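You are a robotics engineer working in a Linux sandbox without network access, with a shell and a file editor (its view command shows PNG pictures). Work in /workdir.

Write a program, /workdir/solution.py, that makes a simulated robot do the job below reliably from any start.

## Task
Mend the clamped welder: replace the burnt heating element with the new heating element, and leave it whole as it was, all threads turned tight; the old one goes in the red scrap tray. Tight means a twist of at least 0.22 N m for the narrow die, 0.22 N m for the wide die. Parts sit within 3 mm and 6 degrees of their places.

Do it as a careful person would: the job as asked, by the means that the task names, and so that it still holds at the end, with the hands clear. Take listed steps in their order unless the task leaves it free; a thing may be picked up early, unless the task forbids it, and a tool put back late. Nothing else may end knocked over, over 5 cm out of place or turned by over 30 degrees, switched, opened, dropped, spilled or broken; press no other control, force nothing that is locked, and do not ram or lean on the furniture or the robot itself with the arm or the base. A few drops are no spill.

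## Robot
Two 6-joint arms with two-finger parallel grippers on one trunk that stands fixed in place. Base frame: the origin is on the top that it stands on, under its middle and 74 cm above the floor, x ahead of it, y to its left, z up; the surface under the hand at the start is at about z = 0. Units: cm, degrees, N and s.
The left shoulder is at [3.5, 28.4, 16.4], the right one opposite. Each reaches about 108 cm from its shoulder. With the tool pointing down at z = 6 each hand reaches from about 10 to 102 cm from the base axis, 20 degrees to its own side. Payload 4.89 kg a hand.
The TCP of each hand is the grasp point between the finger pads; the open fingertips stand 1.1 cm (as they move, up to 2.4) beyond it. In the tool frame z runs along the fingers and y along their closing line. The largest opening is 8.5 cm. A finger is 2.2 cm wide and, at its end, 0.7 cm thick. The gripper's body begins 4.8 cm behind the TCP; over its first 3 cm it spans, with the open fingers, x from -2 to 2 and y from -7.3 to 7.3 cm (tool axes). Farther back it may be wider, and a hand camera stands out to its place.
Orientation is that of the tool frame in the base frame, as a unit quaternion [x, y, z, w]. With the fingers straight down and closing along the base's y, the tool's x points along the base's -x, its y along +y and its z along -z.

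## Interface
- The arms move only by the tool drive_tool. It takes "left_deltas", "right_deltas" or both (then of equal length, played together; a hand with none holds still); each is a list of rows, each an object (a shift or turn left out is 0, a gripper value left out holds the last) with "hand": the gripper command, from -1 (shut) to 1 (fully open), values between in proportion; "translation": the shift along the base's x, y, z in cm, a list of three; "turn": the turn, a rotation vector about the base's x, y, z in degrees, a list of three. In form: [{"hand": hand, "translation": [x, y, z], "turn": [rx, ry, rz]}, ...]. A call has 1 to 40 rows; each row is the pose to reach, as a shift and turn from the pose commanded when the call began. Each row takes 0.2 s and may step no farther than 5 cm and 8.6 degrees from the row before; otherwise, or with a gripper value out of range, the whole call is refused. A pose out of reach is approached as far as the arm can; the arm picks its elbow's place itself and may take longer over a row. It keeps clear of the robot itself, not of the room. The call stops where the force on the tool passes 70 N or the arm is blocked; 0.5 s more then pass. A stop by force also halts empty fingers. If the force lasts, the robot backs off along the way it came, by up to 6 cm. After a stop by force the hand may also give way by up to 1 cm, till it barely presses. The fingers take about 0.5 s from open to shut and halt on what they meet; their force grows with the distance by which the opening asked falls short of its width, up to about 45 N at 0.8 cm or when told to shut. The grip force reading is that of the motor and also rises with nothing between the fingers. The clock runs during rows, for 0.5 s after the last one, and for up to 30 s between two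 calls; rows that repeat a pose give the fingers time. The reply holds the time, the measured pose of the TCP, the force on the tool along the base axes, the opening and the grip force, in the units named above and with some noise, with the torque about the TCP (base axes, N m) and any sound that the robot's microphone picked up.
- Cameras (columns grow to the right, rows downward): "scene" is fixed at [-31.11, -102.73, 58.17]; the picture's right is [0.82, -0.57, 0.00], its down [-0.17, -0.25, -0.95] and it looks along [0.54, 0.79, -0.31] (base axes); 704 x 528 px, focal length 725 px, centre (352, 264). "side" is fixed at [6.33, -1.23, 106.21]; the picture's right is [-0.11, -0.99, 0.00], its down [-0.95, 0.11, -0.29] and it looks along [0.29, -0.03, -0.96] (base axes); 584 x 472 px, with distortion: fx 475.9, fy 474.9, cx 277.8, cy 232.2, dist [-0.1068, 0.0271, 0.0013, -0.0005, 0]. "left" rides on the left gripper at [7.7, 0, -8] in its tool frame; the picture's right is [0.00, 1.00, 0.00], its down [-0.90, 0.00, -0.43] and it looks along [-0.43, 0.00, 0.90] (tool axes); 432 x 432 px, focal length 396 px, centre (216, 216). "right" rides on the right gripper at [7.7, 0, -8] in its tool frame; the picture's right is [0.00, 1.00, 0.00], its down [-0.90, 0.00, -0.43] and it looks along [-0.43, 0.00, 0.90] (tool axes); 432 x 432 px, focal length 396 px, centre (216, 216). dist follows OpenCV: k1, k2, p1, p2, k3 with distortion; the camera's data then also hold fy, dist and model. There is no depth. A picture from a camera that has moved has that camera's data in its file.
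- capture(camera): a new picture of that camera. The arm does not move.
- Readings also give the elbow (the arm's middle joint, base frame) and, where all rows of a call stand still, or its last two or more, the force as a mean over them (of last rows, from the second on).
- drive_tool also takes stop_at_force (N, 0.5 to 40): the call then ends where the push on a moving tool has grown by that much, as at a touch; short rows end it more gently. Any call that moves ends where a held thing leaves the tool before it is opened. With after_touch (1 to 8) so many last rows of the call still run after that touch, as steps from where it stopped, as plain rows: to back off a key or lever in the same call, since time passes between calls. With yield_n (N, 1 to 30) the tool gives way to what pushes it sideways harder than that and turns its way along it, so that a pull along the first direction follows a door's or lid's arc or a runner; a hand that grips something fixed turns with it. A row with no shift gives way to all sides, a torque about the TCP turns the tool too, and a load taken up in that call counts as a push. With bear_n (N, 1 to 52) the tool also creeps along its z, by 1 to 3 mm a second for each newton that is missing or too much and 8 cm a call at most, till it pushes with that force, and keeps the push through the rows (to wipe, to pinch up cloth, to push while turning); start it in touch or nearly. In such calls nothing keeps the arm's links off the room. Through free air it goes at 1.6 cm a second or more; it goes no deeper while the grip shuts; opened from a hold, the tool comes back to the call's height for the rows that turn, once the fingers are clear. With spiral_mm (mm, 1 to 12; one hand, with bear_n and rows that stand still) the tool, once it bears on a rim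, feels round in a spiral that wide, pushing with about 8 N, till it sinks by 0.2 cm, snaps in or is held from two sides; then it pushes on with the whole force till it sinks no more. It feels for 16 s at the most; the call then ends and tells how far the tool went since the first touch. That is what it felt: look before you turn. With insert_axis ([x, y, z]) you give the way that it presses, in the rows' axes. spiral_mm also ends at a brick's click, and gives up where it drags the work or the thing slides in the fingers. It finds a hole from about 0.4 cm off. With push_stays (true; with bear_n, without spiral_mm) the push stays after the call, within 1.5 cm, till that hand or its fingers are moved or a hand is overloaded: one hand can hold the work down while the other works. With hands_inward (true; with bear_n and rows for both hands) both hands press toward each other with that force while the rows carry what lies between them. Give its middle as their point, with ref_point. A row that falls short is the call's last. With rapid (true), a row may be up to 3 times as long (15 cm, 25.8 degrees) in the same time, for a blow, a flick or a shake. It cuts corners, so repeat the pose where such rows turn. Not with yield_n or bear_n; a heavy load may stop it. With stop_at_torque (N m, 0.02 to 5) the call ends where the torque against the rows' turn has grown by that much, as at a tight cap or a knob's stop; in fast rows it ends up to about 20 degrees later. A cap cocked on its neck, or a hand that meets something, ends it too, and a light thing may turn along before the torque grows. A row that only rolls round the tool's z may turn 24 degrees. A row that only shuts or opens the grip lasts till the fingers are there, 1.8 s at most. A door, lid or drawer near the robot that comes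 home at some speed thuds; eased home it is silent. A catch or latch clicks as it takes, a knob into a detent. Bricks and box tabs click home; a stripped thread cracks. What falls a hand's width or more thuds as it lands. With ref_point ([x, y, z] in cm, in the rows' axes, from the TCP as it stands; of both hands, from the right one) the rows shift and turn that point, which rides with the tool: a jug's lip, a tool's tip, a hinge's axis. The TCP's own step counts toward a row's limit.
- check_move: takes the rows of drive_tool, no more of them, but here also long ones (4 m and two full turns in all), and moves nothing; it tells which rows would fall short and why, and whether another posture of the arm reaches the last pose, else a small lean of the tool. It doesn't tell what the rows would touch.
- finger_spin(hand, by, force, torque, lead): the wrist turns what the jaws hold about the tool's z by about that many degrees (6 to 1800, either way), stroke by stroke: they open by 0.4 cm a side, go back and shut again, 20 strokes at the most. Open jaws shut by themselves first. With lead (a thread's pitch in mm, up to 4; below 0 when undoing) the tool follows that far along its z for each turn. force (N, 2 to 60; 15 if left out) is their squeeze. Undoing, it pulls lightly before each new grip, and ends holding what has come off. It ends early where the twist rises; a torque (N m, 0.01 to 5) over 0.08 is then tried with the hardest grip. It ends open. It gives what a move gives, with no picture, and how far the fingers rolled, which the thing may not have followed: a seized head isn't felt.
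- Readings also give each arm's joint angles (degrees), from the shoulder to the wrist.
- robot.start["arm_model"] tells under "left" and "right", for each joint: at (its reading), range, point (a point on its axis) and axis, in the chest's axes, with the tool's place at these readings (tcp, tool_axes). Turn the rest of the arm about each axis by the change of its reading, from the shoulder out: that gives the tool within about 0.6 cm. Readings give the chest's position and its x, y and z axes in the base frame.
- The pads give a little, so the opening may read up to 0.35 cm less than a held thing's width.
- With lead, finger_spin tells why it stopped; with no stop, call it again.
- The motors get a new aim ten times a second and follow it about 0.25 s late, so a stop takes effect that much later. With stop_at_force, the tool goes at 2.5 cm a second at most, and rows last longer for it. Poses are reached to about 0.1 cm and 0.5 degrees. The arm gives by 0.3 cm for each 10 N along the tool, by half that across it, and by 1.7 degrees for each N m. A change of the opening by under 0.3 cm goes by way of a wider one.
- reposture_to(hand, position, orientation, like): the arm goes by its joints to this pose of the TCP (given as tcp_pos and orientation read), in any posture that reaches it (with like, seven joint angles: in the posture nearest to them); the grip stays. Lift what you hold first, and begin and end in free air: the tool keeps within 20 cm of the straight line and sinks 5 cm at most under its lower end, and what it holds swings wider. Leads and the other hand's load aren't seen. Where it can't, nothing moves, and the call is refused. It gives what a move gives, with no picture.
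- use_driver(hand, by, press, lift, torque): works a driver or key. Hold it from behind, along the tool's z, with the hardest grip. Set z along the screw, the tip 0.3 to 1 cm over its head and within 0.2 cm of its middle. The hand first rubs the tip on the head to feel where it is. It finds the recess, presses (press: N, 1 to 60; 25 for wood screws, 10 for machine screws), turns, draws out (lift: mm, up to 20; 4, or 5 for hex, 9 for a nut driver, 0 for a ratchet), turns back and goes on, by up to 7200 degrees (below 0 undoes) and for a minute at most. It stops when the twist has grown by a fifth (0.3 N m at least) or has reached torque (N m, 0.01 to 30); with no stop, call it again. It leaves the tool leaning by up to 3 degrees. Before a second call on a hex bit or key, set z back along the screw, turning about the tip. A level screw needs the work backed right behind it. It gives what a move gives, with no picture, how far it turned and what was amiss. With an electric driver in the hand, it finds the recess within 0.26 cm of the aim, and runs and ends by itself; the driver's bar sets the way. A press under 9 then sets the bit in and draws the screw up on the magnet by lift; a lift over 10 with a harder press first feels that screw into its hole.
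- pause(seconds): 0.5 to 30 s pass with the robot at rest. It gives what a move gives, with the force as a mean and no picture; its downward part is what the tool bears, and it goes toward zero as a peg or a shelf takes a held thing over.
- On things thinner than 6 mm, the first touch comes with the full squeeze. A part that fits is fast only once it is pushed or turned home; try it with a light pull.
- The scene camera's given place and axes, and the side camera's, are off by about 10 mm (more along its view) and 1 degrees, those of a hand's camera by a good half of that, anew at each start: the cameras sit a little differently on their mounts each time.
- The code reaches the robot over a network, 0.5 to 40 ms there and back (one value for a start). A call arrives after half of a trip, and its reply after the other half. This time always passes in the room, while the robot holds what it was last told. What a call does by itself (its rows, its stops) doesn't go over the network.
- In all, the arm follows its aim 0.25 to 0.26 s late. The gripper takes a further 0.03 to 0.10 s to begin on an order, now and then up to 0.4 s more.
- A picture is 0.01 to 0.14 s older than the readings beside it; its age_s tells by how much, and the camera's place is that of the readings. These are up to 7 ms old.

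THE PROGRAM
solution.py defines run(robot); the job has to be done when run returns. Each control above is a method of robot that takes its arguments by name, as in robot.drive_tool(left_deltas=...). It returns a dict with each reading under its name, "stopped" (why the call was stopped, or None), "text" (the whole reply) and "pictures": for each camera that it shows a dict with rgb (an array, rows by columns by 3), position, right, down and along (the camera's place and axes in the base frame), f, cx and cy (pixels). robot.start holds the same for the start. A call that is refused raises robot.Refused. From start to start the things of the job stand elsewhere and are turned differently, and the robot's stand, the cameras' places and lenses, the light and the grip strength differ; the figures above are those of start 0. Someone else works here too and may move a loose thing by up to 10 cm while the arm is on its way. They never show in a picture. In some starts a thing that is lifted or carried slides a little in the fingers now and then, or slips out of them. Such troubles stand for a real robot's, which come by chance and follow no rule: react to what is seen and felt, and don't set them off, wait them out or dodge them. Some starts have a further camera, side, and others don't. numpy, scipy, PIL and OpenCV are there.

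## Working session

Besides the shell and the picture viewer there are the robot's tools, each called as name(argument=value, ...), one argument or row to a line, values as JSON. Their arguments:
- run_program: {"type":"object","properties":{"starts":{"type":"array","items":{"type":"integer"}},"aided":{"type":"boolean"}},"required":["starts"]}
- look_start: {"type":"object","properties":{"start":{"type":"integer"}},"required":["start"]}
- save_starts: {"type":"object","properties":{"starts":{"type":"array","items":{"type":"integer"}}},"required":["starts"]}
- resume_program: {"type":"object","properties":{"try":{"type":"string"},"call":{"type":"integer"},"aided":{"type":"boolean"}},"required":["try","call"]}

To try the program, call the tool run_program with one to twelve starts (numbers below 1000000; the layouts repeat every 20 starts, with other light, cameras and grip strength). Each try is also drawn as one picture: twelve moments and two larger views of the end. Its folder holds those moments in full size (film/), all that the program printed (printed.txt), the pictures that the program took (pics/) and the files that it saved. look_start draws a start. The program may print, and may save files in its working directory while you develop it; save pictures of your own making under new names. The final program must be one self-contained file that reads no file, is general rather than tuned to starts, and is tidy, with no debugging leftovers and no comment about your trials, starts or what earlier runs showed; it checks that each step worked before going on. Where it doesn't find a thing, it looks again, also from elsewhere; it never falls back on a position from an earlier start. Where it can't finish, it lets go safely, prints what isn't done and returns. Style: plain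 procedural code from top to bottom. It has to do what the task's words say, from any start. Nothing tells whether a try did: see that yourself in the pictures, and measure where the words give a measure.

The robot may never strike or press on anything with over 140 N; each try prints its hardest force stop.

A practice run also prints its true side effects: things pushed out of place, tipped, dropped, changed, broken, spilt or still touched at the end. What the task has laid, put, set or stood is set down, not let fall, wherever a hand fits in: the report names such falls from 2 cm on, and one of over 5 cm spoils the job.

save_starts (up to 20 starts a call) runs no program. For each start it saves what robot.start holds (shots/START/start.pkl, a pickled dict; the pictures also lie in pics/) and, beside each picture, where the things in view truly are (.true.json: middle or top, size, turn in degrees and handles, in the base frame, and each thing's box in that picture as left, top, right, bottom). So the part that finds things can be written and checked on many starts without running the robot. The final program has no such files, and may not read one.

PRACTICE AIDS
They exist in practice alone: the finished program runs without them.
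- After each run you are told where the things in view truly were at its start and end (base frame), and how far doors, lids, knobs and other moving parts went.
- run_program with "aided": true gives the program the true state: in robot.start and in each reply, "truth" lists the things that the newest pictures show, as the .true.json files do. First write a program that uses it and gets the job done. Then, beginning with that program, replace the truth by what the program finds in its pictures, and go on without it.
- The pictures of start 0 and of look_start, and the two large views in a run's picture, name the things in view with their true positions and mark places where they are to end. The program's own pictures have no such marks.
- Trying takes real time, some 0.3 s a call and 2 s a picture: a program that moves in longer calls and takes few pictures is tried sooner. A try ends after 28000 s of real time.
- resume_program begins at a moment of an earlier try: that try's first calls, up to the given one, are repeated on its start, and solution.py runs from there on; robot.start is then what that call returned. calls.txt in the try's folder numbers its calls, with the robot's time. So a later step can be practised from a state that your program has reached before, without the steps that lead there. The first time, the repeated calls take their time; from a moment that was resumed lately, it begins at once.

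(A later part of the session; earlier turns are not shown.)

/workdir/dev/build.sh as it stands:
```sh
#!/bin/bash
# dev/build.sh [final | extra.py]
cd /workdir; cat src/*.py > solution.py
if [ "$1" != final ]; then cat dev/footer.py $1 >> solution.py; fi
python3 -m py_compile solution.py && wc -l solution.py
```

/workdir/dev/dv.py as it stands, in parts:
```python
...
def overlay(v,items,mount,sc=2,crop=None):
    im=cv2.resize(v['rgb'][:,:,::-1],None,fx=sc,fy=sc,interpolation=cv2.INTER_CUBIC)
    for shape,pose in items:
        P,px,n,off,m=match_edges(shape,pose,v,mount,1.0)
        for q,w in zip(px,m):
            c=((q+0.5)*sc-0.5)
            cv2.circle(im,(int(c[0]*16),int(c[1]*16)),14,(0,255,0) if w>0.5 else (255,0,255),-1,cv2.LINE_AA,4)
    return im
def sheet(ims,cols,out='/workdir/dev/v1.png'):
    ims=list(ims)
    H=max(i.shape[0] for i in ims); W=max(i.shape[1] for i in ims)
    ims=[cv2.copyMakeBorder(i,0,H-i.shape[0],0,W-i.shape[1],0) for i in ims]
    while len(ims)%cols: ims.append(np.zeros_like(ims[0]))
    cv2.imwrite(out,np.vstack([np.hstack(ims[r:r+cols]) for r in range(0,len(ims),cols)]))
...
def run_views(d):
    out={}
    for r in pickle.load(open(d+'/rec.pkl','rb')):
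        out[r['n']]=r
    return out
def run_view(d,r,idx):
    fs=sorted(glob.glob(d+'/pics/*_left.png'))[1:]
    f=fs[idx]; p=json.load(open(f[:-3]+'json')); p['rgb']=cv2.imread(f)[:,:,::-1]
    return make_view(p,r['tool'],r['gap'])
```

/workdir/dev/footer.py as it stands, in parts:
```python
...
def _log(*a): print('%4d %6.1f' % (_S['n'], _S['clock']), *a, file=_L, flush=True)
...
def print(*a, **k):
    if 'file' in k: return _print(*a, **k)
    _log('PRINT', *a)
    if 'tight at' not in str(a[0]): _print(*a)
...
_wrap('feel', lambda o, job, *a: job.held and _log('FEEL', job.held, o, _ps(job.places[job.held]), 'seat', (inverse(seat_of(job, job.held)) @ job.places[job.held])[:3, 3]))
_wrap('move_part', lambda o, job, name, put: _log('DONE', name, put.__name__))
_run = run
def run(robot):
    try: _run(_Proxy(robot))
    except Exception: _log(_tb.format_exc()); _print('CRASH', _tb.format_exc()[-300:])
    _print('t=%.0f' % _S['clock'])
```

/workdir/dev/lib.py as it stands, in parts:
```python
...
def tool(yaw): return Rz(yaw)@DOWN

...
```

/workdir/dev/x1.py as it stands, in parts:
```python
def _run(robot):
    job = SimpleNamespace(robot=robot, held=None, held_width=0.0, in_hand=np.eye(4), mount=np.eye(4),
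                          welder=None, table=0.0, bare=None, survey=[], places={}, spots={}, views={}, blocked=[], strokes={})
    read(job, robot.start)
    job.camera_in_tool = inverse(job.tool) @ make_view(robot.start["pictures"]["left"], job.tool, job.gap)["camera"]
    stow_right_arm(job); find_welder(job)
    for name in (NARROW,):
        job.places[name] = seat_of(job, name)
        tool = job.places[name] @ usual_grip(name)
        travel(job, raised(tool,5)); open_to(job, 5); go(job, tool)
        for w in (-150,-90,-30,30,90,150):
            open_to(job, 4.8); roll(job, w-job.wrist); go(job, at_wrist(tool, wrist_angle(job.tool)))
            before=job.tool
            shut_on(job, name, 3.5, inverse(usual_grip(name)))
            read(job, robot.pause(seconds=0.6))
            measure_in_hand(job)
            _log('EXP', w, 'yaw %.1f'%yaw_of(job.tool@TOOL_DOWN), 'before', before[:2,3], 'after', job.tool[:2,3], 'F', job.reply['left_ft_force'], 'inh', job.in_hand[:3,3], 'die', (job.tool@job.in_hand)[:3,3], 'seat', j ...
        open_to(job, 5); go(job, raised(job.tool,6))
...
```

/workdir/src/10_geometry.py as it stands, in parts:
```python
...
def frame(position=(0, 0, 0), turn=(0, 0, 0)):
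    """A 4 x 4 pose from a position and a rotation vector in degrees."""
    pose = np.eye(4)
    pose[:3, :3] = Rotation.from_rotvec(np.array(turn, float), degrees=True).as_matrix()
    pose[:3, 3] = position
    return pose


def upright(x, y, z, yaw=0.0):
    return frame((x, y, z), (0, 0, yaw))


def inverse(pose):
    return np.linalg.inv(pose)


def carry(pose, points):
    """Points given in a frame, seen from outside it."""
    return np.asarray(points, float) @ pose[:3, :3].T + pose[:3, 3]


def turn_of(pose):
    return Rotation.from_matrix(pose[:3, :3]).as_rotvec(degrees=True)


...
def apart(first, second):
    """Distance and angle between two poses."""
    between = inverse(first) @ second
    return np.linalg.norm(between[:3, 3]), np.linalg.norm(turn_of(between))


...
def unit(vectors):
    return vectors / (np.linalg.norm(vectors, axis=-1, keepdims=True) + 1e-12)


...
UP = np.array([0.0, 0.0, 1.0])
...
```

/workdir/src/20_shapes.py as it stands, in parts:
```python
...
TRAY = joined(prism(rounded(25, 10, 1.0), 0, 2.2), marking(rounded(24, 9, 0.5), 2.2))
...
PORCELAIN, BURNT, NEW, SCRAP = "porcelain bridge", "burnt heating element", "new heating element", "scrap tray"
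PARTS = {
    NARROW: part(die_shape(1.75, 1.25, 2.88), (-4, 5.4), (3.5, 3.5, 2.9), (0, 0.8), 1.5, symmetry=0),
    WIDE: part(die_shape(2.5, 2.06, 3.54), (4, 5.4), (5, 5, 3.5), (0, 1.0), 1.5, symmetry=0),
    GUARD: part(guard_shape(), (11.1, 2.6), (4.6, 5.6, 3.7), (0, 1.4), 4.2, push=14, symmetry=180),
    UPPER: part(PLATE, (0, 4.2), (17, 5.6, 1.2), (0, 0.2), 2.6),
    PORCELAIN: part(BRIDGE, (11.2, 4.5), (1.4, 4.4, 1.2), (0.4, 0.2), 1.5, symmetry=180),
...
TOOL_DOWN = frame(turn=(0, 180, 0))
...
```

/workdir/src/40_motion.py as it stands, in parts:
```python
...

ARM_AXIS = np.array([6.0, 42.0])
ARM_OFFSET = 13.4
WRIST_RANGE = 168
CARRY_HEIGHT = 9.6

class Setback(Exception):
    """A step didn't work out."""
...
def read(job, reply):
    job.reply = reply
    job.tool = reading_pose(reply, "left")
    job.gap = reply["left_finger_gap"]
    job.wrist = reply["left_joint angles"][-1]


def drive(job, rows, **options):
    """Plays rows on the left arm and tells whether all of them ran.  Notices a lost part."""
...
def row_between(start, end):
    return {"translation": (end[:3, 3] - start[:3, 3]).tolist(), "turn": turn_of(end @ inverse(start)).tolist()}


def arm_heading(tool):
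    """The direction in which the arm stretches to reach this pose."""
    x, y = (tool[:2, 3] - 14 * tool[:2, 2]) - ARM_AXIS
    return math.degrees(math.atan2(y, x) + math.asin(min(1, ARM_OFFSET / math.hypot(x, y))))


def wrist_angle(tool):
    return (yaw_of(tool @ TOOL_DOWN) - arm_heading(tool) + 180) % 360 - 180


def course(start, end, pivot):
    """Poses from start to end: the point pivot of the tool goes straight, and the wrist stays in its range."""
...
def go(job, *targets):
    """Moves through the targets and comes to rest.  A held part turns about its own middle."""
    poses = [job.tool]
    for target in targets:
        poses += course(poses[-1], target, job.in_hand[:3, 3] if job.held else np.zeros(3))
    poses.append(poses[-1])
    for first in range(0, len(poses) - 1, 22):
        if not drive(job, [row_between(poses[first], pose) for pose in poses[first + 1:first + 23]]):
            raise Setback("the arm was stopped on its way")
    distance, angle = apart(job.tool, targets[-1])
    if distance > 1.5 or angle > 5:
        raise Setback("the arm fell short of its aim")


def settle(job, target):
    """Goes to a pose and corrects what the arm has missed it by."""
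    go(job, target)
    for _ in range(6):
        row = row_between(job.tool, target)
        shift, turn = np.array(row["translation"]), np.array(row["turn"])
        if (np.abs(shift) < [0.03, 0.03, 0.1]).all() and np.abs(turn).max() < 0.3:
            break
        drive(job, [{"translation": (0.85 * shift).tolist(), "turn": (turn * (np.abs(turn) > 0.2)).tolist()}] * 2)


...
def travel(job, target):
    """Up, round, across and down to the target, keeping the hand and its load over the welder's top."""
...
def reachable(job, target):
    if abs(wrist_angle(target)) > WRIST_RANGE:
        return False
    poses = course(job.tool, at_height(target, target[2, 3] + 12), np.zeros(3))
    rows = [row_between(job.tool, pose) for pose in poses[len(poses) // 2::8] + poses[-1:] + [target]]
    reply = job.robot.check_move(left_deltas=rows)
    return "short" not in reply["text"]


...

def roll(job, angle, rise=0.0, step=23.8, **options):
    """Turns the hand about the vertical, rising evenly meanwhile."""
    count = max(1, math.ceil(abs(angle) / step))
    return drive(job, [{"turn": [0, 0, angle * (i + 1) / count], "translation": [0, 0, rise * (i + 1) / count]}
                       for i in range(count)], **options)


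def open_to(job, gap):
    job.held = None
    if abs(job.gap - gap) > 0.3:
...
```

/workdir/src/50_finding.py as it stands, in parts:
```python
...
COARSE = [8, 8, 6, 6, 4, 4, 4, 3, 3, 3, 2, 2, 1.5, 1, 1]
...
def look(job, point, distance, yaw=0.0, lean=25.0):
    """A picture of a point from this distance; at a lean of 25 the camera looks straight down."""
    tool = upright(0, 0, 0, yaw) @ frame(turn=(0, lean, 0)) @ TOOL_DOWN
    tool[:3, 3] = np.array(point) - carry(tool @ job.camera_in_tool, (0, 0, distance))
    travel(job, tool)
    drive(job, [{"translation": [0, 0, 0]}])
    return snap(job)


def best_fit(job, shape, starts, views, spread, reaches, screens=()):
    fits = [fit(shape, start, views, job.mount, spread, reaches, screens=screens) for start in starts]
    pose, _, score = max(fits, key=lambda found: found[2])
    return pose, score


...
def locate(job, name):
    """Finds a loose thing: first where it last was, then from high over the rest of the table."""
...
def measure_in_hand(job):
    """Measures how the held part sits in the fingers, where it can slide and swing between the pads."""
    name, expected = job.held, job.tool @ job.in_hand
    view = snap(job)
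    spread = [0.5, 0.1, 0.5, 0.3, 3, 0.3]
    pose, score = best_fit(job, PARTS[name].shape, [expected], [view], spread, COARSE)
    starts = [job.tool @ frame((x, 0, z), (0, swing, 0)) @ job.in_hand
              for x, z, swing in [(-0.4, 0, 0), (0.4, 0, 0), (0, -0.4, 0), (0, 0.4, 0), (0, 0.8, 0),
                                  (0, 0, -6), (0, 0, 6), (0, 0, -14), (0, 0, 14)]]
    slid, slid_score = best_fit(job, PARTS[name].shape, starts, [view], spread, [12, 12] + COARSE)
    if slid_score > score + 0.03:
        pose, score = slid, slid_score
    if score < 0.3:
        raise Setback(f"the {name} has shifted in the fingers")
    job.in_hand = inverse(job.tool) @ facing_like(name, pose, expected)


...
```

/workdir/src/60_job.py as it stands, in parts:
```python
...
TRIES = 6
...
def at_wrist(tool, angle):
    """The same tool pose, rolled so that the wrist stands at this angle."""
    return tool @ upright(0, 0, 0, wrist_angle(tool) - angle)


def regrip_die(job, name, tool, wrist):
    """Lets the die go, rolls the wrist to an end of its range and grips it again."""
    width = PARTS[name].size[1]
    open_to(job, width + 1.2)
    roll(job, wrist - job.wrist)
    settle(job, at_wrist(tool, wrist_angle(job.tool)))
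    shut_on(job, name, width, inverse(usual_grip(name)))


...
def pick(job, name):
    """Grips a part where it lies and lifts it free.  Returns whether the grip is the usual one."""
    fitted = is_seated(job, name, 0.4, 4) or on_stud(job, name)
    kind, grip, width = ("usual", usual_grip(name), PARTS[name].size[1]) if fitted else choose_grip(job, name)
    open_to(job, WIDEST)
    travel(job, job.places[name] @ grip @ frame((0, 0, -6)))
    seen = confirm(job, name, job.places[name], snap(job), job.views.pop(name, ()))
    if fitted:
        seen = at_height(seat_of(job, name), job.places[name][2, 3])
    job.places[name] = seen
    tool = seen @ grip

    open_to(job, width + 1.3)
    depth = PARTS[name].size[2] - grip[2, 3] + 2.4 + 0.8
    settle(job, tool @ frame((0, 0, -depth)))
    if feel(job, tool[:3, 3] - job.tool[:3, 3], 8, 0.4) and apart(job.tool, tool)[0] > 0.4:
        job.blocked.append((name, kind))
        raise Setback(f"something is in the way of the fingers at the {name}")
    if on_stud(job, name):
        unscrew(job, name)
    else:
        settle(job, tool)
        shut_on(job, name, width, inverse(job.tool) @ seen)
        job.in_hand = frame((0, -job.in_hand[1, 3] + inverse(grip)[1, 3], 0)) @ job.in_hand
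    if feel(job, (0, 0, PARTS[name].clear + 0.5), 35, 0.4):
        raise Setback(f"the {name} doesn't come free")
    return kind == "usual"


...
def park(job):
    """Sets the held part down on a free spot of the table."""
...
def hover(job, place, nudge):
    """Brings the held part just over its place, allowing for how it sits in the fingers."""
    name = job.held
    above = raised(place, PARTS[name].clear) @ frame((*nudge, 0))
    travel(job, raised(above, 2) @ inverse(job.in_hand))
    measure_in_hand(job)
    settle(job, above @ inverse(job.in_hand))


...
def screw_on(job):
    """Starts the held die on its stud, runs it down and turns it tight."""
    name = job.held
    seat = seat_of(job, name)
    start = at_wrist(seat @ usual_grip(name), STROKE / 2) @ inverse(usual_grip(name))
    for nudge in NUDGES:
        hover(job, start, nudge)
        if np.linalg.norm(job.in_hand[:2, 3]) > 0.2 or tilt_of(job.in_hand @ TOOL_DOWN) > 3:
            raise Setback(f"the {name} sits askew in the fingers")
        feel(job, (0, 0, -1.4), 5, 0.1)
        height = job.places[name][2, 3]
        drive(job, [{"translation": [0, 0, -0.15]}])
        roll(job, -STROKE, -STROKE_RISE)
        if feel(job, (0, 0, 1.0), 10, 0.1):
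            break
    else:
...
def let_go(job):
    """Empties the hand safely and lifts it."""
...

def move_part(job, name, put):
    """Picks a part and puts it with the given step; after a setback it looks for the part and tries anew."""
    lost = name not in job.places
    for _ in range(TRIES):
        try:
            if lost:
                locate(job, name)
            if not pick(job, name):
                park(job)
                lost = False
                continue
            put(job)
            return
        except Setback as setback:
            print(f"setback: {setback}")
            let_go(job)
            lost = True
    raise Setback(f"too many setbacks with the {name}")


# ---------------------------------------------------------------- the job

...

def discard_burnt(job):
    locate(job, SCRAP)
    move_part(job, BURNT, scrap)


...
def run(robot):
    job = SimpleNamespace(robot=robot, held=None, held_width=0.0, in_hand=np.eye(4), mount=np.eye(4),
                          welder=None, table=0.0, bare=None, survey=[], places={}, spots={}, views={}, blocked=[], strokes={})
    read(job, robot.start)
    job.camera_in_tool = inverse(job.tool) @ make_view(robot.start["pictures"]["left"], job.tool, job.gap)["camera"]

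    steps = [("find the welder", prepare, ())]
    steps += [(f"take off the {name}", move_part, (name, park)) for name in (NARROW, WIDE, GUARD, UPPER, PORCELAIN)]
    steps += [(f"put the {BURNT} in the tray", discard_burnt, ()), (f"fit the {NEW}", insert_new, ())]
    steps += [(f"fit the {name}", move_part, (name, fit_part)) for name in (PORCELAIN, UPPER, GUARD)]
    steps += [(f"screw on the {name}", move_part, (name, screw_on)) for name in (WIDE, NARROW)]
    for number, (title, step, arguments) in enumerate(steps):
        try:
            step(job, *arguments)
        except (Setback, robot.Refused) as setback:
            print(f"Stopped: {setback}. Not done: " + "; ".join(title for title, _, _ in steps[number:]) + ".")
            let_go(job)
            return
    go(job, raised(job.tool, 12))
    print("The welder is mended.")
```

```bash
cd /workdir && grep -B4 'EXP 30' runs/019_start0/log.txt | grep fit; grep -h 'stopped in row' runs/018_start0/calls.txt | head -3 | cut -c1-400; python3 - <<'E'
import re
p='/workdir/src/40_motion.py'; s=open(p).read()
s=s.replace('''ARM_AXIS = np.array([6.0, 42.0])
ARM_OFFSET = 13.4
WRIST_RANGE = 168
''','''SHOULDER = np.array([6.0, 42.0, 16.4])
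UPPER_ARM, FOREARM, WRIST_OFFSET, WRIST_DROP, HAND_LENGTH = 42.5, 39.2, 13.4, 10.0, 24.2
WRIST_RANGE = 168
ELBOW_ROOM = 50.3
''')
s=s.replace('''    x, y = (tool[:2, 3] - 14 * tool[:2, 2]) - ARM_AXIS
    return math.degrees(math.atan2(y, x) + math.asin(min(1, ARM_OFFSET / math.hypot(x, y))))
''','''    x, y, _ = carry(tool, (0, 0, -HAND_LENGTH)) - SHOULDER
    return math.degrees(math.atan2(y, x) + math.asin(min(1, WRIST_OFFSET / math.hypot(x, y))))


def leftmost(tool):
    """How far to the left the elbow or the wrist stands at this pose."""
    out, side, _ = upright(0, 0, 0, arm_heading(tool))[:3, :3].T
    wrist = carry(tool, (0, 0, -HAND_LENGTH)) - SHOULDER - WRIST_DROP * unit(np.cross(tool[:3, 2], side))
    span = math.hypot(wrist @ out, wrist[2])
    bend = math.acos(np.clip((UPPER_ARM ** 2 + span ** 2 - FOREARM ** 2) / (2 * UPPER_ARM * span), -1, 1))
    elbow = UPPER_ARM * math.cos(math.atan2(wrist[2], wrist @ out) + bend)
    return SHOULDER[1] + max(elbow * out[1], (wrist @ out) * out[1] - 2)


def off_the_wall(job, tool, pivot):
    """The pose, leaned about the point pivot as far as it takes to keep the arm off the wall on the left."""
    limit = SHOULDER[1] + 5 if job.welder is None else job.welder[1, 3] + ELBOW_ROOM
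    for lean in range(30):
        leaned = frame(pivot, (lean, lean, 0)) @ frame(-pivot) @ tool
        if leftmost(leaned) < limit:
            break
    return leaned
''')
s=s.replace('''    poses = [job.tool]
    for target in targets:
        poses += course(poses[-1], target, job.in_hand[:3, 3] if job.held else np.zeros(3))
    poses.append(poses[-1])
''','''    pivot = job.in_hand[:3, 3] if job.held else np.zeros(3)
    poses = [job.tool]
    for start, target in zip([job.tool, *targets], targets):
        for pose in course(start, target, pivot):
            poses += course(poses[-1], off_the_wall(job, pose, pose[:3, 3]), pivot)
    poses.append(poses[-1])
''')
s=s.replace("distance, angle = apart(job.tool, targets[-1])","distance, angle = apart(job.tool, poses[-1])")
s=s.replace('''    """Goes to a pose and corrects what the arm has missed it by."""
    go(job, target)
    for _ in range(6):
        row = row_between(job.tool, target)
        shift, turn = np.array(row["translation"]), np.array(row["turn"])
        if (np.abs(shift) < [0.03, 0.03, 0.1]).all() and np.abs(turn).max() < 0.3:
            break
        drive(job, [{"translation": (0.85 * shift).tolist(), "turn": (turn * (np.abs(turn) > 0.2)).tolist()}] * 2)
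''','''    """Goes to a pose and corrects what the arm has missed it by, sideways and at the held part's middle."""
    go(job, target)
    point = job.in_hand[:3, 3] if job.held else np.zeros(3)
    for _ in range(6):
        shift = (carry(target, point) - carry(job.tool, point)) * (1, 1, 0)
        turn = turn_of(target @ inverse(job.tool))
        turn *= np.abs(turn) > (0.45, 0.45, 0.25)
        if np.abs(shift).max() < tolerance and not turn.any():
            break
        drive(job, [{"translation": (0.7 * shift).tolist(), "turn": (0.7 * turn).tolist()}] * 2)
''').replace("def settle(job, target):","def settle(job, target, tolerance):")
s=s.replace('''return "short" not in reply["text"]''','''return "every row is in reach" in reply["text"]''')
s=s.replace('''def roll(job, angle, rise=0.0, step=23.8, **options):
    """Turns the hand about the vertical, rising evenly meanwhile."""
    count = max(1, math.ceil(abs(angle) / step))
    return drive(job, [{"turn": [0, 0, angle * (i + 1) / count], "translation": [0, 0, rise * (i + 1) / count]}
                       for i in range(count)], **options)
''','''def roll(job, angle, rise=0.0, step=23.8, **options):
    """Turns the hand about the vertical through the held part, rising evenly meanwhile."""
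    axis = carry(job.tool, job.in_hand[:3, 3] * bool(job.held))
    count = max(1, math.ceil(abs(angle) / step))
    poses = [upright(*axis + rise * share * UP, angle * share) @ frame(-axis) @ job.tool
             for share in np.arange(1, count + 1) / count]
    rows = [dict(row_between(job.tool, pose), turn=[0, 0, angle * (i + 1) / count]) for i, pose in enumerate(poses)]
    return drive(job, rows, **options)
''')
open(p,'w').write(s)

p='/workdir/src/50_finding.py'; s=open(p).read()
s=s.replace("    travel(job, tool)\n    drive(","    travel(job, off_the_wall(job, tool, np.array(point)))\n    drive(")
s=s.replace('''    spread = [0.5, 0.1, 0.5, 0.3, 3, 0.3]
    pose, score = best_fit(job, PARTS[name].shape, [expected], [view], spread, COARSE)
''','''    pose, score = best_fit(job, PARTS[name].shape, [expected], [view], [0.3, 0.2, 0.02, 0.3, 0.5, 0.3], COARSE)
''').replace('''starts, [view], spread, [12, 12] + COARSE)
    if slid_score > score + 0.03:''','''starts, [view], [0.5, 0.2, 0.5, 0.3, 3, 0.3], [12, 12] + COARSE)
    if slid_score > score + 0.06:''')
open(p,'w').write(s)

p='/workdir/src/60_job.py'; s=open(p).read()
s=s.replace("    settle(job, at_wrist(tool, wrist_angle(job.tool)))\n","    go(job, at_wrist(tool, wrist_angle(job.tool)))\n")
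s=s.replace("settle(job, tool @ frame((0, 0, -depth)))","go(job, tool @ frame((0, 0, -depth)))")
s=s.replace("        settle(job, tool)\n","        settle(job, tool, 0.08)\n")
s=s.replace("settle(job, above @ inverse(job.in_hand))","settle(job, above @ inverse(job.in_hand), 0.035)")
s=s.replace("> 0.2 or tilt_of","> 0.3 or tilt_of")
open(p,'w').write(s)
E
cat > dev/t22.py <<'E'
exec(open('/workdir/dev/dv.py').read()); exec(open('/workdir/src/40_motion.py').read())
for p,l in [((23.15,21.6,26.2),0),((31.9,21.4,26.5),25),((37.5,32,39.5),25),((16.7,0.9,12),0),((28.7,14,12),0),((18.7,14,12),0),((18.7,14,7),0),((18.7,14,3),0),((30,38,12),0),((21,21.5,26),25),((25,40,39),25)]:
    t=frame(p)@frame(turn=(0,l,0))@TOOL_DOWN; j=SimpleNamespace(welder=upright(38,-3,0,-90))
    print(p,l,'%.1f %.1f'%(arm_heading(t),leftmost(t)),turn_of(off_the_wall(j,t,t[:3,3])@inverse(t)))
E
python3 dev/t22.py
```

```text
  61   82.4     fit 1 [61] [38.107  0.924  5.645] y-7.1 t0.7 0.49
  61   82.4     fit 9 [61] [38.066  0.94   5.729] y-7.1 t0.8 0.54
(23.15, 21.6, 26.2) 0 -19.8 50.8 [22. 22.  0.]
(31.9, 21.4, 26.5) 25 -10.9 43.6 [ 0. -0.  0.]
(37.5, 32, 39.5) 25 4.7 42.6 [ 0. -0.  0.]
(16.7, 0.9, 12) 0 -57.0 43.4 [0. 0. 0.]
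(28.7, 14, 12) 0 -29.1 46.5 [0. 0. 0.]
(18.7, 14, 12) 0 -39.8 52.5 [13. 13.  0.]
(18.7, 14, 7) 0 -39.8 49.4 [6. 6. 0.]
(18.7, 14, 3) 0 -39.8 45.8 [0. 0. 0.]
(30, 38, 12) 0 24.0 44.2 [0. 0. 0.]
(21, 21.5, 26) 25 -14.8 46.7 [ 0. -0.  0.]
(25, 40, 39) 25 23.3 46.7 [ 0. -0.  0.]
```

```bash
cd /workdir && python3 - <<'E'
p='/workdir/src/40_motion.py'; s=open(p).read()
s=s.replace("ELBOW_ROOM = 50.3","ELBOW_ROOM = 51.3")
open(p,'w').write(s)
p='/workdir/src/60_job.py'; s=open(p).read()
a=s.index("def move_part"); b=s.index("# ---------------------------------------------------------------- the job")
s=s[:a]+'''def move_part(job, name, put, *sought):
    """Finds the sought things, picks a part and puts it with the given step; after a setback it tries anew."""
    sought = list(sought)
    for _ in range(TRIES):
        try:
            while sought:
                locate(job, sought[-1])
                sought.pop()
            if pick(job, name):
                put(job)
                return
            park(job)
        except Setback as setback:
            print(f"setback: {setback}")
            let_go(job)
            sought = sought or [name]
    raise Setback(f"too many setbacks with the {name}")


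'''+s[b:]
a=s.index("def discard_burnt"); b=s.index("def run(robot)")
s=s[:a]+s[b:]
s=s.replace('''    steps += [(f"put the {BURNT} in the tray", discard_burnt, ()), (f"fit the {NEW}", insert_new, ())]
''','''    steps += [(f"put the {BURNT} in the tray", move_part, (BURNT, scrap, SCRAP)),
              (f"fit the {NEW}", move_part, (NEW, fit_part, NEW))]
''')
open(p,'w').write(s)
p='/workdir/dev/footer.py'; s=open(p).read()
s=s.replace("lambda o, job, name, put: _log('DONE'","lambda o, job, name, put, *a: _log('DONE'")
open(p,'w').write(s)
E
dev/build.sh
```

```text
1140 solution.py
```

run_program(
  starts=[0,27,23],
  aided=true,
)

```text
start 0: the program ran to its end; ended at 744 s after 440 calls; force stops 0; side effects: none; picture: runs/020_start0/film.png
truly, at the start (base frame, cm): new heating element middle [47.5, -4.2, 0.9], turned -87.0 degrees; upper half plate middle [38.2, -3.0, 4.8], turned -90.0 degrees; terminal guard middle [38.2, -14.1, 4.4], turned -90.0 degrees; narrow die middle [38.2, 1.0, 6.9], turned -90.0 degrees; wide die middle [38.2, -7.0, 7.2], turned -90.0 degrees; red scrap tray top [28.7, 21.5, 0.4], turned -90.0 degrees; leaflet middle [63.1, -2.0, 13.3], turned -90.0 degrees; red scrap tray middle [28.7, 21.5, 1.1], turned -90.0 degrees
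truly, at the end (base frame, cm): new heating element middle [38.2, -5.3, 4.7], turned -90.0 degrees; upper half plate middle [38.3, -3.0, 4.8], turned -90.0 degrees; terminal guard middle [38.2, -14.1, 4.4], turned -90.0 degrees; narrow die middle [38.2, 1.0, 6.9], turned 29.0 degrees; wide die middle [38.2, -7.0, 7.2], turned 30.0 degrees; burnt heating element middle [28.7, 21.8, 1.3], turned -90.0 degrees; red scrap tray top [28.7, 21.5, 0.4], turned -90.0 degrees; leaflet middle [63.1, -2.0, 13.3], turned -90.0 degrees; red scrap tray middle [28.7, 21.5, 1.1], turned -90.0 degrees
The welder is mended.
t=744

start 27: the program ran to its end; ended at 534 s after 308 calls; force stops 1, the hardest at 70 N; side effects: pressed on wally+ with the arm or base; picture: runs/020_start27/film.png
truly, at the start (base frame, cm): new heating element middle [39.3, 25.8, 1.8], turned -179.0 degrees; upper half plate middle [28.2, -3.0, 4.8], turned -90.0 degrees; terminal guard middle [28.2, -14.1, 4.4], turned -90.0 degrees; narrow die middle [28.2, 1.0, 6.9], turned -90.0 degrees; wide die middle [28.2, -7.0, 7.2], turned -90.0 degrees; red scrap tray top [18.7, 21.5, 0.4], turned -90.0 degrees; leaflet middle [46.9, -4.8, 13.3], turned -91.0 degrees; red scrap tray middle [18.7, 21.5, 1.1], turned -90.0 degrees
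truly, at the end (base frame, cm): new heating element middle [39.3, 25.8, 1.8], turned -179.0 degrees; upper half plate middle [16.2, -3.5, 0.6], turned -90.0 degrees; terminal guard middle [41.3, 33.9, 1.8], turned -91.0 degrees; narrow die middle [39.6, 40.0, 1.5], turned -166.0 degrees; wide die middle [30.8, 38.4, 1.8], turned -158.0 degrees; burnt heating element middle [45.0, 34.3, 4.3], turned -2.0 degrees; red scrap tray top [18.7, 21.5, 0.4], turned -90.0 degrees
setback: the arm was stopped on its way
setback: the arm was stopped on its way
setback: the arm was stopped on its way
setback: the arm was stopped on its way
setback: the arm was stopped on its way
setback: the arm was stopped on its way
Stopped: too many setbacks with the burnt heating element. Not done: put the burnt heating element in the tray; fit the new heating element; fit the porcelain bridge; fit the upper half plate; fit the terminal guard; screw on the wide die; screw on the narrow die.
t=534

start 23: the program ran to its end; ended at 1024 s after 652 calls; force stops 0; side effects: none; picture: runs/020_start23/film.png
truly, at the start (base frame, cm): new heating element middle [43.1, 31.1, 2.1], turned 84.0 degrees; upper half plate middle [38.2, 2.0, 4.8], turned -90.0 degrees; terminal guard middle [38.2, -9.1, 4.4], turned -90.0 degrees; narrow die middle [38.2, 6.0, 6.9], turned -90.0 degrees; wide die middle [38.2, -2.0, 7.2], turned -90.0 degrees; red scrap tray top [28.7, 26.5, 0.4], turned -90.0 degrees; leaflet middle [57.2, -3.8, 13.3], turned -92.0 degrees; red scrap tray middle [28.7, 26.5, 1.1], turned -90.0 degrees
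truly, at the end (base frame, cm): new heating element middle [43.1, 31.1, 2.1], turned 84.0 degrees; upper half plate middle [26.3, 1.6, 0.6], turned -90.0 degrees; porcelain bridge middle [26.1, -16.9, 0.6], turned -90.0 degrees; terminal guard middle [26.2, -11.5, 1.8], turned -91.0 degrees; narrow die middle [16.6, 6.0, 1.5], turned -177.0 degrees; wide die middle [16.7, -2.0, 1.8], turned -169.0 degrees; burnt heating element middle [38.2, -0.3, 4.7], turned -90.0 degrees; red scrap tray top [28.7, 26.5, 0.4], turned -90.0 degrees; leaflet middle [57.2, -3.8, 13.3], turned -92.0 degrees
setback: the arm fell short of its aim
setback: the arm fell short of its aim
setback: the arm fell short of its aim
setback: the arm fell short of its aim
setback: the arm fell short of its aim
setback: the arm fell short of its aim
Stopped: too many setbacks with the burnt heating element. Not done: put the burnt heating element in the tray; fit the new heating element; fit the porcelain bridge; fit the upper half plate; fit the terminal guard; screw on the wide die; screw on the narrow die.
t=1024
```

```bash
cd /workdir; cat > dev/lg.sh <<'E'
#!/bin/bash
# dev/lg.sh rundir from to  : compact log lines with drive calls
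awk -v a=$2 -v b=$3 '($1>=a && $1<=b)' $1/log.txt | grep -v '    fit' | sed "s/'translation'/t/; s/'turn'/r/; s/stopped in row/S/; s/(left hand): //; s/the force on the tool changed by as much as was asked/touch/; s/'stop_at_force'/saf/; s/ {} / /" | cut -c1-${4:-210}
E
chmod +x dev/lg.sh; grep -v '   \. \|    fit\|check' runs/020_start0/log.txt | awk '$2>290' | cut -c1-170
```

```text
 164  292.0 FEEL terminal guard False [ 26.12 -17.13   0.66] y-89.7 t0.1 seat [  2.95 -12.08  -1.95]
 165  294.5 FEEL terminal guard True [ 26.14 -17.11  -0.07] y-89.7 t0.1 seat [  2.93 -12.06  -2.68]
 167  296.5 DONE terminal guard park
 170  299.8 CONFIRM upper half plate [38.18 -3.05  4.26] y-90.0 t0.1 d [-0.03 -0.01  0.05] T [38.2, -3.0, 4.8] y-90.0 t0 z[4.2, 5.4]
 178  310.2 FEEL upper half plate False [38.22 -3.02  7.39] y-90.0 t0.0 seat [-0.06  0.03  3.18]
 180  312.6 INHAND upper half plate [ 0.02 -0.02  0.04] [ 0.27 -0.02  0.14] [26.32 -3.6   3.94] y-90.0 t0.2 T [26.3, -3.5, 4.5] y-90.0 t0 z[3.9, 5.1]
 182  315.8 FEEL upper half plate False [26.06 -3.63  0.77] y-90.0 t0.2 seat [  0.55 -12.14  -3.44]
 183  318.0 FEEL upper half plate True [26.18 -3.6   0.06] y-90.0 t0.2 seat [  0.52 -12.02  -4.15]
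 185  320.1 DONE upper half plate park
 188  323.3 CONFIRM porcelain bridge [ 38.18 -14.29   4.5 ] y-90.2 t0.0 d [ 0.01 -0.01 -0.01] T [38.2, -14.2, 5.1] y-90.0 t0 z[4.5, 5.7]
 194  331.3 FEEL porcelain bridge False [ 38.18 -14.3    6.61] y-90.2 t0.4 seat [ 0.02 -0.02  2.1 ]
 196  333.8 INHAND porcelain bridge [ 0.03 -0.01 -0.03] [0.02 0.04 0.26] [ 26.11 -22.45   3.97] y-89.7 t0.2 T [26.1, -22.4, 4.5] y-90.0 t1 z[3.9, 5.1]
 198  336.9 FEEL porcelain bridge False [ 26.27 -22.73   0.64] y-90.1 t0.2 seat [  8.45 -11.94  -3.87]
 199  339.1 FEEL porcelain bridge True [ 26.25 -22.77   0.05] y-90.1 t0.2 seat [  8.49 -11.96  -4.46]
 201  341.2 DONE porcelain bridge park
 208  350.5 RECOG scrap tray [28.71 21.51 -0.24] y-90.6 t0.7 0.57
 208  350.5 LOCATE scrap tray [28.71 21.51 -0.24] y-90.6 t0.7 T [28.7, 21.5, 1.1] y-90.0 t0 z[0.0, 2.2]
 211  357.4 CONFIRM burnt heating element [38.14 -5.55  3.65] y-89.6 t0.1 d [ 0.12 -0.06 -0.06] T [38.2, -5.3, 4.7] y-90.0 t0 z[3.7, 5.8]
 219  367.4 FEEL burnt heating element False [38.14 -5.47  5.47] y-89.8 t0.2 seat [ 0.04 -0.05  1.76]
 221  370.7 CONFIRM scrap tray [28.77 21.59 -0.29] y-90.3 t0.7 d [-0.09  0.06 -0.05] T [28.7, 21.5, 1.1] y-90.0 t0 z[0.0, 2.2]
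 223  372.9 INHAND burnt heating element [ 0.06 -0.02 -0.02] [-0.11 -0.37  0.18] [28.78 21.45  3.96] y-90.1 t1.1 T [28.8, 21.7, 5.0] y-90.0 t1 z[3.9, 6.1]
 225  376.2 FEEL burnt heating element False [28.78 21.65  0.66] y-90.1 t0.5 seat [-27.08  -9.41  -3.06]
 226  377.9 FEEL burnt heating element True [28.73 21.63  0.3 ] y-90.1 t0.5 seat [-27.06  -9.46  -3.42]
 228  380.0 DONE burnt heating element scrap
 235  390.2 RECOG new heating element [47.51 -4.42 -0.24] y-86.8 t0.6 0.67
 235  390.2 LOCATE new heating element [47.51 -4.42 -0.24] y-86.8 t0.6 T [47.5, -4.2, 0.9] y-87.0 t0 z[-0.1, 1.9]
 235  390.2 GRIP new heating element usual [7.6  0.   2.62]
 238  397.8 CONFIRM new heating element [47.54 -4.46 -0.4 ] y-87.1 t2.1 d [ 0.04  0.03 -0.17] T [47.5, -4.2, 0.9] y-87.0 t0 z[-0.1, 1.9]
 244  406.7 FEEL new heating element False [47.47 -4.38  1.39] y-87.1 t1.9 seat [-1.05  9.28 -2.33]
 246  409.0 INHAND new heating element [-0.01  0.03  0.53] [ 0.09  5.01 -0.22] [38.43 -5.42  7.39] y-89.9 t4.9 T [38.3, -5.3, 8.1] y-89.0 t2 z[6.7, 9.5]
 254  417.4 FEEL new heating element False [38.24 -5.49  4.25] y-90.3 t0.2 seat [0.06 0.05 0.54]
 255  420.1 FEEL new heating element True [38.23 -5.52  3.59] y-90.2 t0.2 seat [ 0.09  0.04 -0.13]
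 258  422.2 CONFIRM new heating element [38.25 -5.5   3.69] y-90.4 t0.4 d [ 0.07  0.05 -0.02] T [38.2, -5.3, 4.7] y-90.0 t0 z[3.7, 5.8]
 258  422.2 DONE new heating element fit_part
 258  422.2 GRIP porcelain bridge usual [0.4  0.   2.37]
 261  425.8 CONFIRM porcelain bridge [ 26.26 -22.77  -0.03] y-90.2 t0.1 d [ 0.    0.01 -0.04] T [26.3, -22.7, 0.6] y-90.0 t0 z[0.0, 1.2]
 268  434.4 FEEL porcelain bridge False [ 26.24 -22.83   1.99] y-90.2 t0.3 seat [  8.55 -11.96  -2.52]
 270  437.2 INHAND porcelain bridge [ 0.12 -0.02  0.  ] [-0.1   0.14  0.31] [ 38.26 -14.14   8.08] y-89.5 t0.3 T [38.3, -14.0, 8.7] y-90.0 t1 z[8.1, 9.3]
 278  445.5 FEEL porcelain bridge False [ 38.16 -14.31   5.14] y-90.1 t0.3 seat [ 0.03 -0.04  0.62]
 279  448.1 FEEL porcelain bridge True [ 38.14 -14.33   4.51] y-90.1 t0.1 seat [ 0.04 -0.06 -0.01]
 282  450.1 CONFIRM porcelain bridge [ 38.17 -14.25   4.5 ] y-90.1 t0.0 d [-0.03 -0.03 -0.01] T [38.2, -14.2, 5.1] y-90.0 t0 z[4.5, 5.7]
 282  450.1 DONE porcelain bridge fit_part
 282  450.1 GRIP upper half plate usual [0.   0.   2.18]
 285  453.6 CONFIRM upper half plate [26.17 -3.57  0.05] y-90.0 t0.1 d [-0.03 -0.01  0.04] T [26.2, -3.5, 0.6] y-90.0 t0 z[0.0, 1.2]
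 291  462.2 FEEL upper half plate False [26.11 -3.61  3.16] y-90.1 t0.1 seat [  0.53 -12.08  -1.05]
 293  464.5 INHAND upper half plate [ 0.02 -0.05  0.  ] [-0.14 -0.27 -0.07] [38.13 -3.06  8.91] y-90.1 t0.2 T [38.2, -3.0, 9.5] y-90.0 t0 z[8.8, 10.1]
 296  469.5 FEEL upper half plate False [38.23 -3.08  4.58] y-90.1 t0.2 seat [-0.    0.04  0.36]
 297  471.5 FEEL upper half plate True [38.24 -3.09  4.28] y-90.1 t0.2 seat [0.01 0.05 0.06]
 300  473.6 CONFIRM upper half plate [38.27 -3.08  4.24] y-90.0 t0.1 d [-0.01  0.07  0.02] T [38.3, -3.0, 4.8] y-90.0 t0 z[4.2, 5.4]
 300  473.6 DONE upper half plate fit_part
 300  473.6 GRIP terminal guard usual [0.   0.   3.38]
 303  477.1 CONFIRM terminal guard [ 26.15 -17.08  -0.14] y-89.8 t0.4 d [-0.03  0.01 -0.15] T [26.2, -17.0, 1.8] y-90.0 t0 z[0.0, 3.7]
 309  486.9 FEEL terminal guard False [ 26.09 -17.09   4.5 ] y-89.8 t0.3 seat [  2.9  -12.11   1.89]
 311  489.2 INHAND terminal guard [ 0.12 -0.02  0.  ] [ 0.05 -0.49  0.18] [ 38.17 -14.24   8.74] y-89.8 t0.1 T [38.2, -14.0, 10.7] y-90.0 t0 z[8.9, 12.5]
 319  500.4 FEEL terminal guard False [ 38.32 -14.22   3.23] y-89.8 t0.5 seat [0.03 0.12 0.61]
 320  503.6 FEEL terminal guard True [ 38.17 -14.34   2.51] y-89.8 t0.2 seat [ 0.16 -0.03 -0.11]
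 323  506.1 CONFIRM terminal guard [ 38.18 -14.21   2.49] y-89.7 t0.2 d [ 0.02 -0.02 -0.12] T [38.2, -14.1, 4.4] y-90.0 t0 z[2.6, 6.3]
 323  506.1 DONE terminal guard fit_part
 323  506.1 GRIP wide die usual [0.  0.  3.1]
 326  510.0 CONFIRM wide die [16.83 -6.94  0.01] y-90.4 t0.1 d [ 0.03 -0.    0.01] T [16.8, -6.9, 1.8] y-167.0 t0 z[0.0, 3.5]
 333  519.5 FEEL wide die False [16.82 -6.8   2.03] y-90.5 t0.2 seat [ -0.29 -21.38  -3.37]
 340  545.8 INHAND wide die [-0.12  0.03 -0.03] [ 0.13 -0.16  0.  ] [38.12 -7.19  8.95] y120.1 t0.4 T [38.2, -7.2, 10.7] y44.0 t1 z[8.9, 12.5]
 345  552.0 FEEL wide die True [38.19 -7.04  6.18] y120.7 t0.2 seat [-0.04 -0.    0.76]
 348  557.7 FEEL wide die True [38.2  -7.06  6.09] y152.3 t0.2 seat [-0.03  0.    0.67]
 381  623.5 PRINT wide die: tight at 0.40 N m
 383  625.5 DONE wide die screw_on
 383  625.5 GRIP narrow die usual [0.   0.   3.09]
 386  629.2 CONFIRM narrow die [16.7   0.78 -0.01] y-89.8 t0.0 d [-0.01  0.03 -0.01] T [16.7, 0.9, 1.5] y-173.0 t0 z[0.0, 2.9]
 393  638.2 FEEL narrow die False [16.62  0.82  1.92] y-89.8 t0.0 seat [  0.09 -21.58  -3.48]
 399  662.5 INHAND narrow die [-0.06  0.05  0.06] [-0.09 -0.37 -0.24] [38.23  0.74  9.02] y126.5 t0.4 T [38.3, 0.8, 10.5] y43.0 t0 z[9.0, 11.9]
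 401  666.1 FEEL narrow die True [38.19  0.93  6.17] y127.0 t0.2 seat [-0.02 -0.    0.76]
 404  672.2 FEEL narrow die True [38.17  0.97  6.03] y159.1 t0.2 seat [-0.05 -0.02  0.62]
 437  739.5 PRINT narrow die: tight at 0.43 N m
 439  742.4 DONE narrow die screw_on
 440  744.0 PRINT The welder is mended.
```

```bash
cd /workdir && for s in 27 23; do grep -h 'SPOT' runs/020_start$s/log.txt | cut -c1-80; n=$(grep -m1 'setback' runs/020_start$s/log.txt | awk '{print $1}'); dev/lg.sh runs/020_start$s $((n-8)) $((n+4)) 260; done
```

```text
  36   54.9 SPOT upper half plate [16.22 -3.56  0.02] y-90.0 t0.0
  39   54.9 SPOT terminal guard [41.2  33.46  0.02] y-90.0 t0.0
  40   54.9 SPOT porcelain bridge [ 16.23 -15.06   0.02] y-90.0 t0.0
  42   54.9 SPOT wide die [30.7  38.45  0.02] y-90.0 t0.0
  44   54.9 SPOT narrow die [39.7  39.96  0.02] y-90.0 t0.0
 247  425.0   . 1 {t: [0, 0, 0]} [21.89, 21.59, 26.55] F [0.0, 0.6, -1.0] T [0.01, -0.07, -0.01] g 4.78 27.7 j 13.1 
 249  427.9   . 11 {t: [-2.61, -6.54, -4.8], r: [17.38, -6.74, -3.97]} [19.31, 15.25, 21.74] F [0.2, 1.2, -0.3] T [-0.01, -0.03, 0.01] g 4.78 27.4 j 39.6 
 250  428.6   . 1 {t: [0, 0, 0]} [19.31, 15.25, 21.73] F [-0.8, -0.3, -0.5] T [0.02, -0.04, 0.02] g 4.78 27.1 j 39.6 
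 251  428.6 RECOG scrap tray [18.72 21.44  0.03] y-90.0 t0.2 0.50
 252  434.9   . 22 {t: [17.87, -29.25, 17.8], r: [-17.39, 6.78, 3.97]} [37.02, -14.09, 39.51] F [-0.1, -0.7, -0.7] T [-0.03, -0.05, -0.01] g 4.78 27.4 j 39.8 
 253  435.7   . 1 {t: [0, 0, 0]} [37.01, -14.09, 39.5] F [0.1, -0.4, -0.4] T [-0.01, -0.03, -0.01] g 4.78 27.3 j 39.8 
 254  435.7 RECOG scrap tray [ 24.83 -16.56   0.04] y3.8 t0.0 0.28
 255  441.4   . 22 {t: [14.17, 48.09, 0.03], r: [-0.0, -0.07, 0.0]} [49.52, 33.97, 39.65] F [0.5, -0.1, -0.7] T [0.0, -0.08, 0.02] g 4.78 27.5 j -5.2 S 21 the force on the tool passed its limit at 70 N (the reading
 255  441.4 locate RAISED the arm was stopped on its way
 255  441.4 PRINT setback: the arm was stopped on its way
 255  441.4 free_spot RAISED there is no room for the burnt heating element on the table
 256  453.5   . 40 {t: [0.0, 0.0, -39.63]} {saf: 5} [49.68, 33.98, 11.91] F [0.4, 0.3, -0.6] T [0.0, -0.04, -0.03] g 4.78 28.1 j -5.2 S 29 the arm was blocked; the commanded pose is now the measured
 256  453.5 FEEL burnt heating element True [41.75 33.98 12.79] y0.1 t25.0 seat [-39.38  13.55   9.07]
 257  454.6   . 1 {'hand': 1.0} [49.68, 33.98, 11.91] F [0.5, 0.3, 0.2] T [-0.01, 0.01, -0.01] g 8.52 0.0 j -5.2  heard: thud
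 258  455.8   . 3 {t: [0, 0, 6]} [49.74, 33.91, 17.89] F [-0.3, 0.9, 0.4] T [0.02, -0.02, 0.03] g 8.52 0.1 j -5.1 
 259  457.7   . 7 {t: [-4.69, 0.09, 8.64], r: [-0.11, 0.29, 0.02]} [44.95, 33.96, 26.54] F [-0.7, -0.1, 0.7] T [-0.02, -0.01, 0.0] g 8.52 0.0 j -5.7 
  36   53.4 SPOT upper half plate [26.11  1.42  0.03] y-90.0 t0.0
  37   53.4 SPOT terminal guard [ 26.11 -11.58   0.03] y-90.0 t0.0
  38   53.4 SPOT porcelain bridge [ 26.1  -17.08   0.03] y-90.0 t0.0
  39   53.4 SPOT wide die [16.61 -2.07  0.03] y-90.0 t0.0
  40   53.4 SPOT narrow die [16.61  5.93  0.03] y-90.0 t0.0
 265  440.0   . 1 {t: [0, 0, 0]} [27.29, -7.89, 39.45] F [-0.3, -0.4, 0.0] T [0.0, -0.01, 0.0] g 5.52 0.0 j 41.8 
 266  440.0 RECOG scrap tray [42.09 -7.11  0.03] y88.4 t0.0 0.57
 267  443.9   . 12 {t: [18.18, 0.89, -12.96], r: [0.14, 0.29, 0.09]} [45.43, -6.93, 26.57] F [0.7, 0.7, 0.0] T [0.01, -0.04, 0.0] g 5.52 0.2 j 31.1 
 268  444.6   . 1 {t: [0, 0, 0]} [45.42, -6.94, 26.57] F [-0.6, -0.7, -0.6] T [-0.01, 0.0, 0.02] g 5.52 0.1 j 31.1 
 270  446.8   . 8 {t: [-9.31, -0.07, -4.65], r: [-0.23, -24.96, -0.0]} [36.15, -6.98, 21.88] F [-0.3, 0.2, -0.1] T [-0.04, 0.0, 0.0] g 5.52 0.2 j 44.8 
 271  447.5   . 1 {t: [0, 0, 0]} [36.15, -6.97, 21.88] F [-0.3, -0.6, -0.6] T [-0.03, -0.03, 0.01] g 5.52 0.2 j 44.8 
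 272  447.5 RECOG scrap tray [34.26 -1.8  -0.18] y-89.6 t0.3 0.21
 273  452.0   . 15 {t: [15.13, -12.91, 17.61], r: [0.14, 24.77, 0.09]} [45.26, -17.82, 39.43] F [0.5, -0.2, 0.4] T [-0.01, 0.02, 0.0] g 5.52 0.1 j 39.5 
 273  452.0 locate RAISED the arm fell short of its aim
 273  452.0 PRINT setback: the arm fell short of its aim
 274  452.7   . 3 {t: [0, 0, 6]} [45.18, -17.8, 39.68] F [0.5, 0.2, 0.4] T [0.0, 0.03, 0.0] g 5.52 0.1 j 39.6 
 275  457.3   . 20 {t: [-12.89, 44.47, -13.19], r: [0.29, 4.13, -0.3]} [32.18, 26.68, 26.57] F [0.1, 0.1, -0.3] T [-0.02, -0.01, 0.01] g 5.52 0.1 j 2.7 
 276  458.1   . 1 {t: [0, 0, 0]} [32.19, 26.68, 26.57] F [0.1, 0.3, 0.5] T [0.01, 0.0, 0.0] g 5.52 0.1 j 2.7 
```

```bash
cd /workdir && grep -h 'RECOG scrap\|CONFIRM scrap\|confirm RAISED' runs/020_start23/log.txt | head -8 | cut -c1-120;  grep -h 'RECOG scrap\|CONFIRM scrap\|confirm RAISED\|LOCATE' runs/020_start27/log.txt | head -12 | cut -c1-120; grep -m1 'passed its limit' runs/020_start27/calls.txt | cut -c1-400; cat > dev/t23.py <<'E'
exec(open('/workdir/dev/dv.py').read())
ims=[]
for d,T in [('/workdir/runs/020_start23',upright(28.7,26.5-0.08,0,-90)),('/workdir/runs/020_start27',upright(18.72,21.45,0,-90))]:
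    R=list(run_views(d).values()); k=0
    for i,r in enumerate(R):
        if 'from_near' in r['stack'] and k<2 or ('scrap' in r['stack'] and k==2):
            v=run_view(d,r,i); k+=1; ims.append(overlay(v,[(TRAY,T)],r['mount'],sc=1))
sheet(ims,3)
E
python3 dev/t23.py
```

```text
  35   53.4 RECOG scrap tray [28.66 26.43 -0.32] y89.7 t0.6 0.61
  35   53.4 RECOG scrap tray [28.91 26.56  0.08] y-91.1 t0.4 0.62
  35   53.4 RECOG scrap tray [37.63 -1.86  0.05] y90.1 t0.1 0.41
 206  347.8 RECOG scrap tray [28.58 26.51 -0.1 ] y89.9 t0.6 0.48
 209  353.1 RECOG scrap tray [28.57 26.6  -0.04] y89.9 t0.1 0.64
 215  360.2 RECOG scrap tray [28.57 26.58 -0.04] y89.6 t1.2 0.48
 218  365.6 RECOG scrap tray [28.7  26.58 -0.06] y-90.4 t0.6 0.56
 224  373.3 RECOG scrap tray [28.6  26.52 -0.12] y90.0 t0.8 0.46
  35   54.9 RECOG scrap tray [18.55 21.51 -0.11] y-90.4 t0.9 0.64
  35   54.9 RECOG scrap tray [18.62 21.47  0.02] y89.9 t0.5 0.47
  35   54.9 RECOG scrap tray [42.41 -2.7   0.01] y-91.7 t0.2 0.47
 213  364.7 RECOG scrap tray [18.69 21.43  0.02] y90.0 t0.1 0.57
 213  364.7 LOCATE scrap tray [18.69 21.43  0.02] y-90.0 t0.1 T [18.7, 21.5, 1.1] y-90.0 t0 z[0.0, 2.2]
 226  386.2 confirm RAISED the scrap tray isn't where it was
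 233  398.3 RECOG scrap tray [18.72 21.43  0.04] y89.9 t0.2 0.48
 236  404.8 RECOG scrap tray [18.63 21.46 -0.02] y89.4 t0.7 0.50
 242  413.3 RECOG scrap tray [18.71 21.42  0.04] y-90.0 t0.0 0.49
 245  419.8 RECOG scrap tray [18.7  21.67 -0.04] y-89.9 t0.3 0.48
 251  428.6 RECOG scrap tray [18.72 21.44  0.03] y-90.0 t0.2 0.50
 254  435.7 RECOG scrap tray [ 24.83 -16.56   0.04] y3.8 t0.0 0.28
```

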